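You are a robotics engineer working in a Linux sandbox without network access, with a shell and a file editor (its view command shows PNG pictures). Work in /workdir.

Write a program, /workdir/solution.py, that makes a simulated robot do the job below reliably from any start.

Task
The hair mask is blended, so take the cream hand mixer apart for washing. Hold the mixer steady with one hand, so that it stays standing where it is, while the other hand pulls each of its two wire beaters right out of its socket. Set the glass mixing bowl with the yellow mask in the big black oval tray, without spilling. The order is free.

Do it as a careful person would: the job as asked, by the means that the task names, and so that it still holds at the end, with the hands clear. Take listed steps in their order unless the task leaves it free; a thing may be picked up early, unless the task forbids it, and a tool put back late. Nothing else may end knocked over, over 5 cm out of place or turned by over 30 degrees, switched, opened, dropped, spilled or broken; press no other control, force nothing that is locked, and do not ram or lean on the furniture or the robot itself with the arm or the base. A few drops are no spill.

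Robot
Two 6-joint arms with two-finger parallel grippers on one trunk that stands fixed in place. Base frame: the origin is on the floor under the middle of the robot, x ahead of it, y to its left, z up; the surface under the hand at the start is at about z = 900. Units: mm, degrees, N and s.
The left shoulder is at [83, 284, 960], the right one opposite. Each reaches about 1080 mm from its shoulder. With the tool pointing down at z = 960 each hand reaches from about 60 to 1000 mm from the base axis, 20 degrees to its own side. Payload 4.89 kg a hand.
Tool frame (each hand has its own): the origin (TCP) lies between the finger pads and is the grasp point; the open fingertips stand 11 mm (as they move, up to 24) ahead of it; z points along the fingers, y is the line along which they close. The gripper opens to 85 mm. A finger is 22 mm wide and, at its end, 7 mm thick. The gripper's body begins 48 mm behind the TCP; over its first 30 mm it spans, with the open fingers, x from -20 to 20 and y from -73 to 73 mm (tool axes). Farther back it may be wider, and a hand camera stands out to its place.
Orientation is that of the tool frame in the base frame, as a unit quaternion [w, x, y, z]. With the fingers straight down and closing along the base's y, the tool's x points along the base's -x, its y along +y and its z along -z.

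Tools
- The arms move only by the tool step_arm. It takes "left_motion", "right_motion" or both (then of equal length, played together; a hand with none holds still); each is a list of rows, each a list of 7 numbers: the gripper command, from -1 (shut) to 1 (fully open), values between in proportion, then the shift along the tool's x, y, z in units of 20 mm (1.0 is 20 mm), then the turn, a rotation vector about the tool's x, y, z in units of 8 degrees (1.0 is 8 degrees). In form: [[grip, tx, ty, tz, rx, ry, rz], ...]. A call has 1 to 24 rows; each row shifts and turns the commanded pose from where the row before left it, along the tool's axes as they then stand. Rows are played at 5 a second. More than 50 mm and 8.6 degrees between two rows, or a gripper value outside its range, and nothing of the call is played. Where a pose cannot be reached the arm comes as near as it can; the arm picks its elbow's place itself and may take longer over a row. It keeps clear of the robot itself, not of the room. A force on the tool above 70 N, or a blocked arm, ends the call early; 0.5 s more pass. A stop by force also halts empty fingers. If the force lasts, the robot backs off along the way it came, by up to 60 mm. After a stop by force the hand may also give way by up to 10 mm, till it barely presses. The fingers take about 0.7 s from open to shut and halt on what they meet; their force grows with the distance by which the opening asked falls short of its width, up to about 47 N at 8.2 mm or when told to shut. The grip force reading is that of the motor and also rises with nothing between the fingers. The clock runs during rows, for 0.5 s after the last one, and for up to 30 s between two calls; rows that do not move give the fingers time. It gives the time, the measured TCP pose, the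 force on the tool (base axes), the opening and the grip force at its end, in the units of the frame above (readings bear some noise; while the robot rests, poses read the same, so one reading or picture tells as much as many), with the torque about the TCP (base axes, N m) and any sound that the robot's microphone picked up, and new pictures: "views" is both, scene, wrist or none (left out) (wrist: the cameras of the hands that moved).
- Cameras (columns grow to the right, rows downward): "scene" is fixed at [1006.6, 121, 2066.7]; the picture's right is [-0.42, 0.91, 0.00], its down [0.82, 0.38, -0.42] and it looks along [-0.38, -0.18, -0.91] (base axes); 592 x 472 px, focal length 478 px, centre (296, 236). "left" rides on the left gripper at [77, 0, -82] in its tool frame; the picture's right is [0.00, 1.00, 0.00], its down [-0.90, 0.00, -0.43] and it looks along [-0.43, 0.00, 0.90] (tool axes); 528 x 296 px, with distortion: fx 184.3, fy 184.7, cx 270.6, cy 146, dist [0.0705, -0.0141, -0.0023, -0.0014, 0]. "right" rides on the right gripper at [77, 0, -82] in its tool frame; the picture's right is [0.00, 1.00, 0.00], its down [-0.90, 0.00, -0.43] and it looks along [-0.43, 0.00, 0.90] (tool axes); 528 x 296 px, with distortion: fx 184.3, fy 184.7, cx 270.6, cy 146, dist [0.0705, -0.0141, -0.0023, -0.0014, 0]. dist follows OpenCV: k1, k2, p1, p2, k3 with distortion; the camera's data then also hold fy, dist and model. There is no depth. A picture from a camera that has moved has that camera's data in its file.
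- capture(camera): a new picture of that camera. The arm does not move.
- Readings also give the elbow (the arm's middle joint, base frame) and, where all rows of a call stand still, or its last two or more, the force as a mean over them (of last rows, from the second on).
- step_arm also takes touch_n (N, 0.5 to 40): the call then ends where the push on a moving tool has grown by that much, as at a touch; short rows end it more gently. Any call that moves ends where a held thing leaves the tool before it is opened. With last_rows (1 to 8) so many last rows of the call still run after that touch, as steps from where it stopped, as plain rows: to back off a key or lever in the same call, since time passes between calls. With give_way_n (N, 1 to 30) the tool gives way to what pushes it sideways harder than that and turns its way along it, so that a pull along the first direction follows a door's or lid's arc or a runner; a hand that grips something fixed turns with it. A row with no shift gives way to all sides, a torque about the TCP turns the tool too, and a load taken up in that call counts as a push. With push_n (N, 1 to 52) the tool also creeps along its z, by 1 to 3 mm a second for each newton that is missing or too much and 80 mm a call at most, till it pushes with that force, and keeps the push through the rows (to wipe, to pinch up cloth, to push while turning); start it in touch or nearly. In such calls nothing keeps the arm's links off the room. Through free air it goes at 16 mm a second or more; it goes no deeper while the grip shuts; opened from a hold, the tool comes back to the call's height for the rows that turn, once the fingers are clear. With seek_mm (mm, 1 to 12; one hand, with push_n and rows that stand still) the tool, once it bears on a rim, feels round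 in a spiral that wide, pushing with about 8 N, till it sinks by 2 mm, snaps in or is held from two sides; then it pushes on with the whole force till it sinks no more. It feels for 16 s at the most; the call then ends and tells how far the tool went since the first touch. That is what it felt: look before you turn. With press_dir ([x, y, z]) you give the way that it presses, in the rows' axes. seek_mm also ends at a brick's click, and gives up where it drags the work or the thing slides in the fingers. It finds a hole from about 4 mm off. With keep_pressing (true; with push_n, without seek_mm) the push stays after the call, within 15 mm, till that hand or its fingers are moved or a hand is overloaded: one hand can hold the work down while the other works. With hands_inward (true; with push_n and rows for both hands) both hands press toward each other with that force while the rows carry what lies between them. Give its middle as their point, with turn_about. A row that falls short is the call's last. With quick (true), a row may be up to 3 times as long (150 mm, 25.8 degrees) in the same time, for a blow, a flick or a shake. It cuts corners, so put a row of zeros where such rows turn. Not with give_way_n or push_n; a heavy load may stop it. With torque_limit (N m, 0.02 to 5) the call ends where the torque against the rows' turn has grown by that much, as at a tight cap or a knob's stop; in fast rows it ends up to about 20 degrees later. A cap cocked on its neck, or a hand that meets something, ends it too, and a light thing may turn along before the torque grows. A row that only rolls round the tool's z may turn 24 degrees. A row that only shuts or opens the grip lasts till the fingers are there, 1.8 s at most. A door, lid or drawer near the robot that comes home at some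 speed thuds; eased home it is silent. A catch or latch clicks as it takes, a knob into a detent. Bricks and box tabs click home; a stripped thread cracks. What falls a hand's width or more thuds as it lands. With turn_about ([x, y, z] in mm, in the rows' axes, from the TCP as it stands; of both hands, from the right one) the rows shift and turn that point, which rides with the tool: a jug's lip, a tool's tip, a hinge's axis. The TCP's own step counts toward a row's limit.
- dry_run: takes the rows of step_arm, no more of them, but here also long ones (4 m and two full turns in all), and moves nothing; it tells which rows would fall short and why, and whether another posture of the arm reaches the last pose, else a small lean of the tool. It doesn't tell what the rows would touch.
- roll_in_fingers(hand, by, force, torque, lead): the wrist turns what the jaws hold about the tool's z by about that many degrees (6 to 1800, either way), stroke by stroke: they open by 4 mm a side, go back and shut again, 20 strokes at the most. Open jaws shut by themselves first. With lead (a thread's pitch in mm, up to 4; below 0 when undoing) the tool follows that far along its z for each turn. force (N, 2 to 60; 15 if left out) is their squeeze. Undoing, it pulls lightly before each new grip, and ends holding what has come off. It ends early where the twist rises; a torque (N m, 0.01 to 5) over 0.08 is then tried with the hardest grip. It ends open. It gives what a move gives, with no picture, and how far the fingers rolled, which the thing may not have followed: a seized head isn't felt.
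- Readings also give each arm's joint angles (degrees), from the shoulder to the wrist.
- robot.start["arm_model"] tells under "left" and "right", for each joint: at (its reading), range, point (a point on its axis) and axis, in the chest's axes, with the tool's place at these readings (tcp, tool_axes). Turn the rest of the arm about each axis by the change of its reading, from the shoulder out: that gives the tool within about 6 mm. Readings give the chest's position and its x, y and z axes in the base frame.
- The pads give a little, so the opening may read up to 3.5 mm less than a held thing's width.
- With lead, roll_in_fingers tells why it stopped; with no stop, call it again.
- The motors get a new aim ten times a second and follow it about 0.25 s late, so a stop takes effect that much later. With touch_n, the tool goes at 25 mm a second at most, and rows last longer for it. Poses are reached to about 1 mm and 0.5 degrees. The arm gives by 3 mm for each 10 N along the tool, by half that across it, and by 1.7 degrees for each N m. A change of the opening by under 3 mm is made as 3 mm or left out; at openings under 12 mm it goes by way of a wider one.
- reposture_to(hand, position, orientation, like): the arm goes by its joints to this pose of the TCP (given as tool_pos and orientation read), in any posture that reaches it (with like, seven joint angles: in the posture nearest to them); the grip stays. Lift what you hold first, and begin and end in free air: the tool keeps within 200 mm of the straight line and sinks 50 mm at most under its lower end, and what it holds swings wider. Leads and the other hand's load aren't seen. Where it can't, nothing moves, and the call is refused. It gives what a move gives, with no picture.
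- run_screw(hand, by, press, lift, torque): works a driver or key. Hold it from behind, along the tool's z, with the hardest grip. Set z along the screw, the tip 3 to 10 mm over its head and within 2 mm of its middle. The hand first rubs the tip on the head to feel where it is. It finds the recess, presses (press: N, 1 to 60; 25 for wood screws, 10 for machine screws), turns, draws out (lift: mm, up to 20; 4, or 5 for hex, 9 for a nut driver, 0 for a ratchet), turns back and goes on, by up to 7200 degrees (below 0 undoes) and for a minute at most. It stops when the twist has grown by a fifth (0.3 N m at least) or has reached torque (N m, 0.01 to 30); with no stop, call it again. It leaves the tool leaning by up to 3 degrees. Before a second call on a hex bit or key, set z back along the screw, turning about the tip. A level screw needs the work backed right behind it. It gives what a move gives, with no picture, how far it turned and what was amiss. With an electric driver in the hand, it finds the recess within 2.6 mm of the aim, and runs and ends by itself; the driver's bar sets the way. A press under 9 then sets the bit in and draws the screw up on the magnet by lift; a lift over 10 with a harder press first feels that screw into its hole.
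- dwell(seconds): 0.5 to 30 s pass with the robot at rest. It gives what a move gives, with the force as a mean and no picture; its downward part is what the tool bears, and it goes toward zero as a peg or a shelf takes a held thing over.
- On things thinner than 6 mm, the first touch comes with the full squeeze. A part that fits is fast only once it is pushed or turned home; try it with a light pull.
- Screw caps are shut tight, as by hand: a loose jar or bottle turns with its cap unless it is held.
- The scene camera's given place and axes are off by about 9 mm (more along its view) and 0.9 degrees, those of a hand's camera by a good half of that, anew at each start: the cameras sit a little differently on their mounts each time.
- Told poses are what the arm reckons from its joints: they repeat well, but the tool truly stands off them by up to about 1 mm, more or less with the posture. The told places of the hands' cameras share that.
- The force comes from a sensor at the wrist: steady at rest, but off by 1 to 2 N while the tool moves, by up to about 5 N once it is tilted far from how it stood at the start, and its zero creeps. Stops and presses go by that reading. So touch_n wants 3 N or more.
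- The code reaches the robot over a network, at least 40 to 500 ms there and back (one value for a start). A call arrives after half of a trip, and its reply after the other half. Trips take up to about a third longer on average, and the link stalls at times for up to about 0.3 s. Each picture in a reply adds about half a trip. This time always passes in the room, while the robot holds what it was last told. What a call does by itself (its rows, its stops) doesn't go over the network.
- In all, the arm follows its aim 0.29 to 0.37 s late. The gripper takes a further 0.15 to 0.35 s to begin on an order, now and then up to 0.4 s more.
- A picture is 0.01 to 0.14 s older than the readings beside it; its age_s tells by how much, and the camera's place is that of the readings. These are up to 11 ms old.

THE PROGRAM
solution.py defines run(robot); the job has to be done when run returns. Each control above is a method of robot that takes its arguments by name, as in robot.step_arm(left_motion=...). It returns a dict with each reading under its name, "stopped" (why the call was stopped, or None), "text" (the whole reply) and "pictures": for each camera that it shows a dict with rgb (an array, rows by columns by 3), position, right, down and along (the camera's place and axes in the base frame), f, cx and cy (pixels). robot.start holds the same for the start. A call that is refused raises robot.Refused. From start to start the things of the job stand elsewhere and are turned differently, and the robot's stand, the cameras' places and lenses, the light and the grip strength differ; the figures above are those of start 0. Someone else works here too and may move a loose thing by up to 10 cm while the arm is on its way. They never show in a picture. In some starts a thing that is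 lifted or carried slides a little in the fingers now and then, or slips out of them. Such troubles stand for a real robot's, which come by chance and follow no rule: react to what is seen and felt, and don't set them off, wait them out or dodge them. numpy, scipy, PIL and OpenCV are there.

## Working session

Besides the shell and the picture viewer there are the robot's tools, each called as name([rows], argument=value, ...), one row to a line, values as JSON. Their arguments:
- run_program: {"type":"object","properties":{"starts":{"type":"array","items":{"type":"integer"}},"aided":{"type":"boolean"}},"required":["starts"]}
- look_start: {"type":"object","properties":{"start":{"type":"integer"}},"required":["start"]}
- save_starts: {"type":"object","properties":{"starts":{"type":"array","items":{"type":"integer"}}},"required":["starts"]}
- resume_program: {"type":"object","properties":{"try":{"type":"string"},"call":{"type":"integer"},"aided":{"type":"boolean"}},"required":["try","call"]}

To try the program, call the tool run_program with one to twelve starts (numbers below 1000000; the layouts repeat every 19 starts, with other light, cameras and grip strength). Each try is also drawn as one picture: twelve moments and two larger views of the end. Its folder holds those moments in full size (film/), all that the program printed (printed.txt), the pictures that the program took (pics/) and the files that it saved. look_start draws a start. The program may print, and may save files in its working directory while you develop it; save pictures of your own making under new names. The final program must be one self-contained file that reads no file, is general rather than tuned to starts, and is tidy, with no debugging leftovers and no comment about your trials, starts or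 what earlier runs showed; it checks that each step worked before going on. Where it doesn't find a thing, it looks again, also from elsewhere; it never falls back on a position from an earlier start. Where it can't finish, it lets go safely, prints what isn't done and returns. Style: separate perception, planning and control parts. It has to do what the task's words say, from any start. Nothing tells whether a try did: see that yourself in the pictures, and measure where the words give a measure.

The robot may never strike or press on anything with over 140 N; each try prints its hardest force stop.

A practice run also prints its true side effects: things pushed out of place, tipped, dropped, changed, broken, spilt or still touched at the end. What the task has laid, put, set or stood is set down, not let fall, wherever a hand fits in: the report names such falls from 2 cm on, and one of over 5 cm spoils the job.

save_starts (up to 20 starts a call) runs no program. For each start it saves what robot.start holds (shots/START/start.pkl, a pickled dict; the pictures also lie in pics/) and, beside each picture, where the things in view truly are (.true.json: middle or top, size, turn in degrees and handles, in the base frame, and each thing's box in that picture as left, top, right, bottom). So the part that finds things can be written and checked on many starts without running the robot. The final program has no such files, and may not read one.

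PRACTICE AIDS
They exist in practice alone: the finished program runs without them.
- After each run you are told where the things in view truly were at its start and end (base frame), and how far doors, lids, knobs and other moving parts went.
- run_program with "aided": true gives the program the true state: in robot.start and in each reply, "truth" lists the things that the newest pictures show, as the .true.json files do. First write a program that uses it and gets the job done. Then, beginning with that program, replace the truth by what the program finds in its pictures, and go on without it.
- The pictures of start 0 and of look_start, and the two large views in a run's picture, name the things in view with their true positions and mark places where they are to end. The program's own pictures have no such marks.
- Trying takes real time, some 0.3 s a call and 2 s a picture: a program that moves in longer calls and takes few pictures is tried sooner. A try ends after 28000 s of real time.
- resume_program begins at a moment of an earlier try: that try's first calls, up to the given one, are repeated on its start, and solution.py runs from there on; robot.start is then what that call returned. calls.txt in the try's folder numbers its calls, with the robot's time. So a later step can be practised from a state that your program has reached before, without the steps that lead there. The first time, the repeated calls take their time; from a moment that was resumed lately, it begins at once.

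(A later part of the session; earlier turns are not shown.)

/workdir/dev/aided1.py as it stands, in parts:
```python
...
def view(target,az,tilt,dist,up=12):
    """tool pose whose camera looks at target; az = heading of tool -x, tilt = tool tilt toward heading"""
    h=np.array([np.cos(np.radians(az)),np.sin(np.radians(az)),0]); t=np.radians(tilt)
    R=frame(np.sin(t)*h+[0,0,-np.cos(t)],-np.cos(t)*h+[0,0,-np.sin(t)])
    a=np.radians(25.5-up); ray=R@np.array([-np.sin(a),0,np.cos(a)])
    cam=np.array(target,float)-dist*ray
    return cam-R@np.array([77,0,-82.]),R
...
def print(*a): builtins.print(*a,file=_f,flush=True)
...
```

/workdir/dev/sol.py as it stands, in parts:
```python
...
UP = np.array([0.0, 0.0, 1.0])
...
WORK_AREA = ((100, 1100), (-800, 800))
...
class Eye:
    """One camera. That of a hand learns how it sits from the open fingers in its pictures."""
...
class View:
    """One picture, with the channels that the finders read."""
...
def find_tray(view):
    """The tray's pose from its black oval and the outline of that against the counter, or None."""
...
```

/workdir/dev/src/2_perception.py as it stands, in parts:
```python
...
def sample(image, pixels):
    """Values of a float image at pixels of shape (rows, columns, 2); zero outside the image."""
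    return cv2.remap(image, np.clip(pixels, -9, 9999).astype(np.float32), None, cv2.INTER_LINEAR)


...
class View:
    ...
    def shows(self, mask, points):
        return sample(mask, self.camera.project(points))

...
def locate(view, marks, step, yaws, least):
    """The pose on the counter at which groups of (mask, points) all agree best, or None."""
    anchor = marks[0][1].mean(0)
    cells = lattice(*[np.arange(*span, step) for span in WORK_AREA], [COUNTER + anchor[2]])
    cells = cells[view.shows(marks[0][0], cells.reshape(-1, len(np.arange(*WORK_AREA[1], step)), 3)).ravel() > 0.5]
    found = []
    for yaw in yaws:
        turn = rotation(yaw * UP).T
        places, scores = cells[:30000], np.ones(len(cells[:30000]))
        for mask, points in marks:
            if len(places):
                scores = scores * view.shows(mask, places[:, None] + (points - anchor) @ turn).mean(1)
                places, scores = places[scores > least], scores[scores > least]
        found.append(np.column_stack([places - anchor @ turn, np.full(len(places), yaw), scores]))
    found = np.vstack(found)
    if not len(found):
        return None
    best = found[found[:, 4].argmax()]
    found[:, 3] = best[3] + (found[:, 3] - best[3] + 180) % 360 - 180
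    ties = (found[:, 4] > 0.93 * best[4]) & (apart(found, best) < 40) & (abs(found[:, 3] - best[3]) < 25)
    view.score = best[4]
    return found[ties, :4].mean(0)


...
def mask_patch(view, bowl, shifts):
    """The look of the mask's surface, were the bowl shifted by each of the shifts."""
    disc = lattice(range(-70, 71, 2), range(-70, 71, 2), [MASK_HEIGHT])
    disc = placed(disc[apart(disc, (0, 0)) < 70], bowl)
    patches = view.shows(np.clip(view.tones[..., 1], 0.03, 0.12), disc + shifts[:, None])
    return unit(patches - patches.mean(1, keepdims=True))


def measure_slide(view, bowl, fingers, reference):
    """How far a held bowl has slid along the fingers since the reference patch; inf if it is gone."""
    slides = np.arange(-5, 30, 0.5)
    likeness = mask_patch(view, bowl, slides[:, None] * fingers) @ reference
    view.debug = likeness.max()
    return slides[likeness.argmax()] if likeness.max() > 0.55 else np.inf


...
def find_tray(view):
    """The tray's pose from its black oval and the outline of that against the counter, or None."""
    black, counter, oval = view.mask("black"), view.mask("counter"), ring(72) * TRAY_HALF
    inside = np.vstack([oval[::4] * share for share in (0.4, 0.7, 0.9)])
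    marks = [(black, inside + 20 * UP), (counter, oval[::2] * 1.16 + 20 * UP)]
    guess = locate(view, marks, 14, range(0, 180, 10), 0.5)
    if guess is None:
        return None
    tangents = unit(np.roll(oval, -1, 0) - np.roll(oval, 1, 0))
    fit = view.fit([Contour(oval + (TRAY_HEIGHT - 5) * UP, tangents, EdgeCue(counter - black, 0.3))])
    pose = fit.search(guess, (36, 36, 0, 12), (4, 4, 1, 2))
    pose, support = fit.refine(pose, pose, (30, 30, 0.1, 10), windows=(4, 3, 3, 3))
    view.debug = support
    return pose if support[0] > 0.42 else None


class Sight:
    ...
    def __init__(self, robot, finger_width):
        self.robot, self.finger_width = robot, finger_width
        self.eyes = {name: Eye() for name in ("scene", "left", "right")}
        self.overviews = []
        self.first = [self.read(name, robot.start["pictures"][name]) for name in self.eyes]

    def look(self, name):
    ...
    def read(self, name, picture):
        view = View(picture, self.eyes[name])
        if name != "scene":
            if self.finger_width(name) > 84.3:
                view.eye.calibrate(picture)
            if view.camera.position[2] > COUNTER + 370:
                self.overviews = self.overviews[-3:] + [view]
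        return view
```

```bash
cd /workdir; for s in 0 3 5 6 8; do echo == $s; grep -E "^(home|mixer|place|shaft|laid|carry|leg|bowl)" runs/008_start$s/dbg.txt | cut -c1-150 ; done
```

```text
== 0
home mixer right [620.   172.92 900.    90.  ] [596.81 175.23 900.    88.89] [595.31 178.57 900.78  89.88] [0.56 0.67 0.65] True [ 1.58 -2.83  4.12 -0
home mixer right [595.31 178.57 900.78  89.88] [593.79 175.92 900.    90.62] [595.   178.63 900.75  89.94] [0.57 0.55 0.55] True [ 1.57 -2.8   4.11 -0
mixer Mixer(pose=array([595.  , 178.63, 900.75,  89.94]), seated=[21.5, -21.5]) [0.56 0.53]
place [760.   430.   900.    89.94] -21.5
shaft [593.39 177.73 897.7   89.63] [0.4  0.37 0.59] True [ 2.75  1.57 -0.63 -0.2   0.45  0.19]
laid [763.4  430.15 900.01  94.4 ]
place [500.   280.   900.    89.94] 21.5
shaft [594.15 180.52 899.61  89.99] [0.43 0.59] True [ 2.71  1.53 -0.6  -0.21  0.47  0.2 ]
laid [508.04 279.65 900.02  88.46]
home mixer right [595.   178.63 900.75  89.94] [593.4  176.06 900.    91.  ] [595.95 178.96 900.76  88.97] [0.57 0.17 0.2 ] True [ 1.56 -2.84  4.24 -0
mixer Mixer(pose=array([595.95, 178.96, 900.76,  88.97]), seated=[]) [0.17 0.21]
home bowl right [653.71 279.57 900.     0.  ] [630.09 285.35 900.     0.  ] [630.46 289.44 899.92   0.  ] [0.66] True [ 1.46 -2.96  4.34 -0.23  0.12  
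home bowl right [630.46 289.44 899.92   0.  ] [630.35 285.22 900.     0.  ] [630.7  289.53 899.55   0.  ] [0.68] True [ 1.45 -3.    4.35 -0.25  0.12  
carry right RimGrip(azimuth=180, turn=1) [[ 655.44  289.93]
bowl [630.71 290.51 900.82  -0.  ] [0.59]
bowl [630.93 290.15 900.09  -0.  ] [0.66]
leg [630.93 290.15 915.  ] True -5.0 0.9159312600006407 [-1.3 -0.5 -5.5]
leg [791.85 236.02 915.  ] True 0.5 0.9011962883494669 [-1.3 -0.6 -5. ]
leg [860.  113.6 915. ] True -1.0 0.8305508540130682 [-1.4 -0.6 -5.6]
leg [820.89 -26.36 915.  ] True 0.0 0.8846784500434676 [-1.6 -0.5 -5.2]
leg [ 826.56 -323.23  919.  ] True -3.5 0.831982966397026 [-0.7 -0.5 -5.1]
leg [ 827.5  -372.71  919.  ] True -2.5 0.8266423314894686 [-0.6 -0.2 -5.2]
home bowl right [ 827.6 -372.6  900.     0. ] [ 831.79 -374.64  900.      0.  ] [ 824.2  -372.07  901.34   -0.  ] [0.69] True [ 1.46 -2.96  4.33 -0.23
== 3
home mixer right [580.09 239.59 900.    91.3 ] [595.91 227.55 900.    88.75] [595.51 231.36 900.05  88.95] [0.61 0.53 0.49] True [ 3.13  1.68 10.79  0
mixer Mixer(pose=array([595.51, 231.36, 900.05,  88.95]), seated=[21.5, -21.5]) [0.56 0.52]
place [380.   450.   900.    88.95] 21.5
shaft [594.29 229.88 899.63  89.06] [0.52 0.54 0.5 ] True [-2.22 -1.69 -3.59 -0.11  0.08 -0.21]
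laid [374.76 450.63 899.99  83.67]
place [760.   490.   900.    88.95] -21.5
shaft [594.37 229.08 898.9   88.76] [0.47 0.65] True [-2.42 -1.71 -3.71 -0.11  0.14 -0.26]
laid [762.36 490.07 900.01  89.93]
home mixer right [595.51 231.36 900.05  88.95] [593.98 228.81 900.    89.72] [596.68 232.17 900.27  86.8 ] [0.59 0.12 0.26] True [ 3.11  1.68 10.75  0
mixer Mixer(pose=array([596.68, 232.17, 900.27,  86.8 ]), seated=[]) [0.12 0.26]
home bowl right [649.9 352.9 900.    0. ] [661.69 336.77 900.     0.  ] [663.09 338.14 900.07  -0.  ] [0.65] True [ 3.16  1.46 10.89  0.04  0.23 -0.08
carry right RimGrip(azimuth=200, turn=1) [[ 661.6   361.6 ]
bowl [662.05 338.2  899.05   0.  ] [0.68]
bowl [662.16 338.75 899.47   0.  ] [0.63]
leg [662.16 338.75 915.  ] True -4.5 0.9365387015824176 [-1.1  0.4 -3.8]
leg [779.08 302.22 915.  ] True 1.0 0.9488163227289245 [-1.1  0.6 -4.3]
leg [840.   159.87 915.  ] True 1.5 0.9239589436005933 [-1.2  0.4 -3.8]
leg [803.3   24.95 915.  ] True 1.5 0.9197375504622205 [-1.4  0.6 -4.5]
leg [ 802.51 -266.11  919.  ] True 0.5 0.8861363062351315 [-1.   0.8 -3.3]
leg [ 802.94 -314.79  919.  ] True 0.5 0.8696929563993929 [-1.2  0.3 -3.6]
home bowl right [ 802.07 -314.45  900.      0.  ] [ 808.38 -315.88  900.      0.  ] [ 817.79 -310.4   898.63    0.  ] [0.69] True [ 3.21  1.49 10.92  
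== 5
home mixer right [599.14 164.65 900.    91.18] [595.   175.38 900.    90.  ] [594.59 177.55 900.66  90.08] [0.61 0.61 0.59] True [-3.5   4.7   0.23 -0
mixer Mixer(pose=array([594.59, 177.55, 900.66,  90.08]), seated=[21.5, -21.5]) [0.61 0.6 ]
place [500.   280.   900.    90.08] 21.5
shaft [594.73 181.59 900.07  90.14] [0.48 0.6  0.55] True [-2.84  5.73 -3.67 -0.31 -0.12 -0.22]
laid [501.16 279.84 900.    82.5 ]
place [420.   280.   900.    90.08] -21.5
shaft [594.93 181.01 899.66  89.85] [0.43 0.65] True [-2.89  5.68 -3.85 -0.32 -0.11 -0.24]
laid [422.51 280.07 900.01  89.29]
home mixer right [594.59 177.55 900.66  90.08] [594.44 175.64 900.    90.  ] [597.68 178.09 900.86  85.08] [0.6  0.26 0.25] True [-3.49  4.71  0.26 -0
mixer Mixer(pose=array([597.68, 178.09, 900.86,  85.08]), seated=[]) [0.26 0.25]
home bowl right [655.29 293.43 900.     0.  ] [653.   307.25 900.     0.  ] [653.31 308.92 900.26  -0.  ] [0.67] True [-3.43  4.61  0.38 -0.26 -0.26 -
carry right RimGrip(azimuth=180, turn=1) [[ 670.28  290.91]
bowl [654.12 308.78 902.2   -0.  ] [0.6]
bowl [654.3  309.02 900.77  -0.  ] [0.64]
leg [654.3  309.02 915.  ] True -2.0 0.9222100696630067 [-1.2  0.3 -3.5]
leg [803.53 235.29 915.  ] True -3.0 0.9224191611900812 [-0.8  1.1 -3.8]
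leg [864.17  99.32 915.  ] True -1.0 0.897966100241672 [-0.8  1.4 -3.7]
leg [809.88 -35.32 915.  ] True -1.0 0.9336326857339526 [-1.   0.8 -3.4]
leg [ 808.84 -332.23  919.  ] True -1.0 0.8492536109430658 [-0.9  1.4 -3.4]
leg [ 808.67 -381.71  919.  ] True -2.0 0.8442795674913858 [-0.7  1.1 -2.7]
home bowl right [ 808.4 -381.5  900.     0. ] [ 814.71 -385.12  900.      0.  ] [ 822.51 -381.02  899.3     0.  ] [0.68] True [-3.46  4.6   0.38 -0.26
== 6
home mixer right [541.59 235.24 900.    87.22] [546.7  227.12 900.    88.5 ] [545.96 229.77 900.53  89.35] [0.61 0.56 0.55] True [ 2.71  2.91 -2.17 -0
mixer Mixer(pose=array([545.96, 229.77, 900.53,  89.35]), seated=[21.5, -21.5]) [0.56 0.56]
place [720.   490.   900.    89.35] -21.5
shaft [545.88 232.68 899.91  89.95] [0.39 0.3  0.68] True [ 1.17 -1.16 -9.92 -0.14  0.11 -0.11]
laid [725.17 490.04 900.01  91.23]
place [450.   340.   900.    89.35] 21.5
shaft [545.49 233.28 899.66  88.94] [0.47 0.63] True [ 1.17 -1.15 -9.9  -0.12  0.11 -0.12]
laid [453.4  339.56 900.01  83.38]
home mixer right [545.96 229.77 900.53  89.35] [545.67 227.62 900.    89.29] [548.57 230.01 900.31  86.19] [0.6  0.11 0.2 ] True [ 2.67  2.88 -2.14 -0
mixer Mixer(pose=array([548.57, 230.01, 900.31,  86.19]), seated=[]) [0.11 0.21]
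home bowl right [614.76 351.82 900.     0.  ] [623.75 341.25 900.     0.  ] [622.71 346.14 899.93   0.  ] [0.68] True [ 2.63  2.8  -2.06 -0.09  0.48  
carry right RimGrip(azimuth=180, turn=1) [[ 644.31  334.98]
bowl [621.91 347.57 901.04  -0.  ] [0.68]
bowl [622.55 347.53 900.28  -0.  ] [0.69]
leg [622.55 347.53 915.  ] True -2.5 0.9715182287942492 [-1.  -0.2 -3.4]
leg [773.11 266.89 915.  ] True -3.0 0.9592751184638304 [-1.   0.6 -3.2]
leg [798.85 108.16 915.  ] True -2.5 0.958622457885934 [-0.3  0.4 -3.1]
leg [749.96  24.92 915.  ] True -2.0 0.9540765286283023 [-0.5  0.3 -3.4]
leg [ 747.75 -266.85  919.  ] True -4.0 0.9020330788138323 [-0.6  1.  -3.5]
leg [ 747.38 -315.47  919.  ] True -3.5 0.9058757217218077 [-0.3  0.3 -3.9]
home bowl right [ 746.7 -315.4  900.     0. ] [ 750.79 -323.43  900.      0.  ] [ 753.7  -318.7   898.84    0.  ] [0.74] True [ 2.58  2.77 -2.11 -0.09
== 8
home mixer right [544.89 215.08 900.    88.44] [543.04 226.9  900.    90.62] [544.49 227.59 900.83  89.71] [0.58 0.51 0.46] True [ 5.92 -5.3   1.63 -0
mixer Mixer(pose=array([544.49, 227.59, 900.83,  89.71]), seated=[21.5, -21.5]) [0.51 0.46]
place [450.   330.   900.    89.71] 21.5
shaft [545.36 229.01 900.52  89.67] [0.46 0.7  0.53] True [-1.3   2.6   8.22  0.13  0.03  0.2 ]
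laid [453.57 329.7  900.01  84.5 ]
place [380.   330.   900.    89.71] -21.5
shaft [545.   227.27 899.26  89.39] [0.42 0.55] True [-1.33  2.6   8.22  0.13  0.04  0.19]
laid [385.68 329.66 900.01  86.66]
home mixer right [544.49 227.59 900.83  89.71] [544.48 227.69 900.    90.56] [545.67 228.41 900.85  86.89] [0.55 0.11 0.24] True [ 5.9  -5.23  1.69  0
mixer Mixer(pose=array([545.67, 228.41, 900.85,  86.89]), seated=[]) [0.11 0.24]
home bowl right [627.29 326.41 900.     0.  ] [626.5 340.3 900.    0. ] [627.64 342.06 899.16   0.  ] [0.65] True [ 5.89 -5.24  1.71 -0.01  0.31  0.65
carry right RimGrip(azimuth=180, turn=1) [[ 641.64  321.99]
bowl [628.99 342.78 900.93  -0.  ] [0.62]
bowl [628.95 342.26 900.49  -0.  ] [0.61]
leg [628.95 342.26 915.  ] True -1.5 0.9496931702111736 [ 1.   1.4 -5.2]
leg [774.58 269.07 915.  ] True -1.5 0.9288307827122814 [ 0.7  1.3 -5.5]
leg [780.  116.5 915. ] True -2.0 0.9179215682148507 [ 1.1  1.2 -4.8]
leg [750.37   4.13 915.  ] True -1.0 0.9361629839460572 [ 0.7  1.4 -4.8]
leg [ 753.38 -289.57  919.  ] True -1.5 0.8721424395022899 [ 1.   0.9 -5. ]
leg [ 753.89 -338.51  919.  ] True -3.0 0.8611680446801278 [ 0.9  1.9 -4.9]
home bowl right [ 754.2 -337.8  900.     0. ] [ 755.09 -334.45  900.      0.  ] [ 750.75 -336.81  900.47   -0.  ] [0.67] True [ 5.78 -5.3   1.74 -0.02
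```

```bash
cd /workdir/dev; cat > logs.py <<'EOF'
import pickle, glob, numpy as np, importlib.util, sys
def mod(path='/workdir/dev/sol.py'):
    spec = importlib.util.spec_from_file_location('sol', path); m = importlib.util.module_from_spec(spec); sys.modules['sol']=m; spec.loader.exec_module(m); m.debug=lambda *a: None; return m
def load(run): return pickle.load(open(f'/workdir/runs/{run}/log.pkl','rb'))
def runs(*pats): return [p.split('/')[-2] for pat in pats for p in sorted(glob.glob(f'/workdir/runs/{pat}/log.pkl'))]
EOF
cat > t1.py <<'EOF'
from logs import *
np.set_printoptions(precision=2, suppress=True, linewidth=200)
S=mod()
for r in runs('007*','008*'):
    L=load(r)
    for i,(n,k,R) in enumerate(L):
        if n=='capture' and k['camera']=='scene' and i>2:
            v=S.View(R['pictures']['scene'],S.Eye()); t=S.find_tray(v)
            print(r,i,t,getattr(v,'score',None),getattr(v,'debug',None))
EOF
python t1.py; cat data.py; grep -n -i "left the tool" -r /workdir/runs/005_start16/*.txt | cut -c1-400
```

```text
007_start2 3 [ 750.85 -317.09  899.97  151.96] 1.0 [0.65]
007_start2 48 [ 750.91 -316.78  899.97  151.84] 1.0 [0.66]
007_start2 74 [ 750.05 -316.48  899.98  151.83] 0.8446516887159774 [0.6]
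007_start2 85 [ 750.45 -315.89  899.98  151.3 ] 0.5675734522486096 [0.57]
007_start7 3 [ 756.57 -319.22  900.01  152.9 ] 0.9799555115384493 [0.65]
007_start7 48 [ 756.39 -319.    900.01  152.71] 0.9685651080974154 [0.66]
007_start7 71 [ 756.67 -319.6   900.01  153.02] 0.8368452534428314 [0.58]
007_start7 82 [ 756.55 -319.56  900.01  152.85] 0.5872386175125399 [0.65]
008_start0 3 [ 827.55 -372.52  899.95  150.8 ] 0.9722222089767456 [0.59]
008_start0 50 [ 827.5  -372.71  899.95  150.97] 0.9722222089767456 [0.59]
008_start0 76 [ 826.14 -372.54  899.96  151.38] 0.8819444179534912 [0.54]
008_start0 87 [ 827.01 -373.31  899.95  151.19] 0.6891557427809225 [0.58]
008_start1 3 [ 815.86 -317.49  900.    152.75] 0.9384323525790563 [0.69]
008_start1 48 [ 816.51 -317.75  899.99  152.78] 0.8004276436205515 [0.68]
008_start1 71 [ 815.81 -317.27  900.01  152.59] 0.9384323525790563 [0.68]
008_start1 82 [ 816.08 -317.35  900.01  152.55] 0.620876239955237 [0.68]
008_start16 3 [ 804.7  -320.6   899.99  153.48] 1.0 [0.67]
008_start16 48 [ 804.99 -320.01  899.98  152.94] 0.8333333134651184 [0.6]
008_start16 105 [ 803.99 -320.71  899.99  153.83] 0.6735789925051634 [0.59]
008_start16 116 [ 805.4  -320.67  899.97  -26.76] 0.618882910348475 [0.66]
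008_start3 3 [ 802.45 -314.45  900.03  153.36] 1.0 [0.67]
008_start3 48 [ 802.94 -314.79  900.02  153.39] 0.8367920815067968 [0.65]
008_start3 77 [ 802.87 -314.4   900.03  153.25] 0.7696525252981345 [0.57]
008_start3 88 [ 802.79 -314.37  900.03  153.15] 0.5950322065103819 [0.67]
008_start4 3 [ 762.18 -316.13  899.98  152.62] 0.9520273702464053 [0.65]
008_start4 48 [ 762.44 -316.21  899.98  152.66] 0.9665959445077448 [0.66]
008_start4 74 [ 761.65 -315.84  899.99  152.71] 0.8308293995114013 [0.6]
008_start4 85 None 0.5916743313037571 [0.35]
008_start4 86 None 0.5960672111882843 [0.42]
008_start5 3 [ 808.9  -382.08  899.97  152.87] 1.0 [0.66]
008_start5 48 [ 808.67 -381.71  899.98  152.73] 0.9953804941631859 [0.66]
008_start5 72 [ 808.2  -381.58  899.99  152.82] 0.8681414666498313 [0.61]
008_start5 83 [ 808.43 -381.37  899.99  152.51] 0.5950189249178273 [0.64]
008_start6 3 [ 748.05 -316.94  899.99  152.55] 1.0 [0.68]
008_start6 48 [ 747.38 -315.47  899.95  151.7 ] 0.9254014492034912 [0.6]
008_start6 73 [ 747.74 -316.99  900.    152.73] 0.9339795098927475 [0.66]
008_start6 84 None 0.5385481144642696 [0.18]
008_start6 85 [ 748.05 -317.26  899.99  152.55] 0.5514925651505216 [0.67]
008_start8 3 [ 753.58 -338.42  900.02  151.56] 0.9722222089767456 [0.65]
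008_start8 48 [ 753.89 -338.51  900.01  151.56] 0.9722222089767456 [0.67]
008_start8 72 [ 753.96 -338.47  900.01  151.47] 0.883520776815061 [0.61]
008_start8 83 [ 753.65 -338.53  900.01  151.54] 0.5957168975121334 [0.65]
import pickle,glob,numpy as np
RUNS=sorted(glob.glob('/workdir/runs/00[45]_*'),key=lambda s:int(s.split('start')[1]))
def load(d):
    L=pickle.load(open(d+'/log.pkl','rb')); D={}
    for t,l in L: D.setdefault(t,[]).append(l)
    return D
def truth(l): return {t['name']:t for t in l.get('truth',[])}
def get(D,tag,cam,k=0): return [l for l in D[tag] if cam in l.get('pictures',{})][k]
/workdir/runs/005_start16/dbg.txt:60:carry right t 77.6 p [364.0, 325.6, 989.4] F [0.3, -1.2, -0.1] M [0.12, 0.23, 0.05] w 4.5 gf 44.4 stop stopped in row 7 (right hand): the held thing left the tool; the commanded pose is now the measured one
```

```bash
cd /workdir/dev; cp -r src src_v1; python - <<'EOF'
import re
p='src/2_perception.py'; s=open(p).read()
s=re.sub(r"\n +view\.(debug|score) = [^\n]*","",s)
s=s.replace('''    """Values of a float image at pixels of shape (rows, columns, 2); zero outside the image."""
    return cv2.remap(image, np.clip(pixels, -9, 9999).astype(np.float32), None, cv2.INTER_LINEAR)
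''','''    """Values of a float image at an array of pixels; zero outside the image."""
    flat = np.clip(pixels, -9, 9999).astype(np.float32).reshape(1, -1, 2)
    parts = np.array_split(flat, flat.shape[1] // 30000 + 1, axis=1)
    values = np.hstack([cv2.remap(image, part, None, cv2.INTER_LINEAR) for part in parts])
    return values.reshape(pixels.shape[:-1] + image.shape[2:])
''')
s=s.replace('''    cells = cells[view.shows(marks[0][0], cells.reshape(-1, len(np.arange(*WORK_AREA[1], step)), 3)).ravel() > 0.5]
''','''    cells = cells[view.shows(marks[0][0], cells) > 0.5]
''')
s=s.replace("places, scores = cells[:30000], np.ones(len(cells[:30000]))","places, scores = cells, np.ones(len(cells))")
s=s.replace('''    slides = np.arange(-5, 30, 0.5)
    likeness = mask_patch(view, bowl, slides[:, None] * fingers) @ reference
    return slides[likeness.argmax()] if likeness.max() > 0.55 else np.inf
''','''    slides = np.arange(-5, 30, 0.5)
    likeness = mask_patch(view, bowl, (slides[:, None] - HANGING_SHIFT) * fingers) @ reference
    return max(slides[likeness.argmax()], 0) if likeness.max() > 0.55 else np.inf
''')
s=s.replace('''    inside = np.vstack([oval[::4] * share for share in (0.4, 0.7, 0.9)])
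    marks = [(black, inside + 20 * UP), (counter, oval[::2] * 1.16 + 20 * UP)]
''','''    inside = np.vstack([oval[::3] * share for share in (0.75, 0.9)])
    marks = [(black, inside + 20 * UP), (counter, oval[::2] * 1.16 + 20 * UP)]
''')
s=s.replace('''        self.first = [self.read(name, robot.start["pictures"][name]) for name in self.eyes]
''','''        for name in self.eyes:
            self.read(name, robot.start["pictures"][name])
''')
s=s.replace("self.overviews = self.overviews[-3:] + [view]","self.overviews = self.overviews[-1:] + [view]")
open(p,'w').write(s)
EOF
grep -n "def locate" -A24 src/2_perception.py; cat > t2.py <<'EOF'
from logs import *
import glob,pickle
np.set_printoptions(precision=1, suppress=True, linewidth=200)
S=mod()
for r in runs('007*','008*'):
    L=load(r)
    T={t['name']:t for t in L[0][2]['truth']}
    for i,(n,k,R) in enumerate(L):
        if n=='capture' and k['camera']=='scene' and i>2:
            v=S.View(R['pictures']['scene'],S.Eye()); t=S.find_tray(v)
            print(r,i,t)
EOF
ls /workdir/shots | head -50
```

```text
217:def locate(view, marks, step, yaws, least):
218-    """The pose on the counter at which groups of (mask, points) all agree best, or None."""
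219-    anchor = marks[0][1].mean(0)
220-    cells = lattice(*[np.arange(*span, step) for span in WORK_AREA], [COUNTER + anchor[2]])
221-    cells = cells[view.shows(marks[0][0], cells) > 0.5]
222-    found = []
223-    for yaw in yaws:
224-        turn = rotation(yaw * UP).T
225-        places, scores = cells, np.ones(len(cells))
226-        for mask, points in marks:
227-            if len(places):
228-                scores = scores * view.shows(mask, places[:, None] + (points - anchor) @ turn).mean(1)
229-                places, scores = places[scores > least], scores[scores > least]
230-        found.append(np.column_stack([places - anchor @ turn, np.full(len(places), yaw), scores]))
231-    found = np.vstack(found)
232-    if not len(found):
233-        return None
234-    best = found[found[:, 4].argmax()]
235-    found[:, 3] = best[3] + (found[:, 3] - best[3] + 180) % 360 - 180
236-    ties = (found[:, 4] > 0.93 * best[4]) & (apart(found, best) < 40) & (abs(found[:, 3] - best[3]) < 25)
237-    return found[ties, :4].mean(0)
238-
239-
240-@dataclass
241-class Mixer:
0
1
10
11
12
13
14
15
16
17
18
2
3
4
5
6
7
8
9
```

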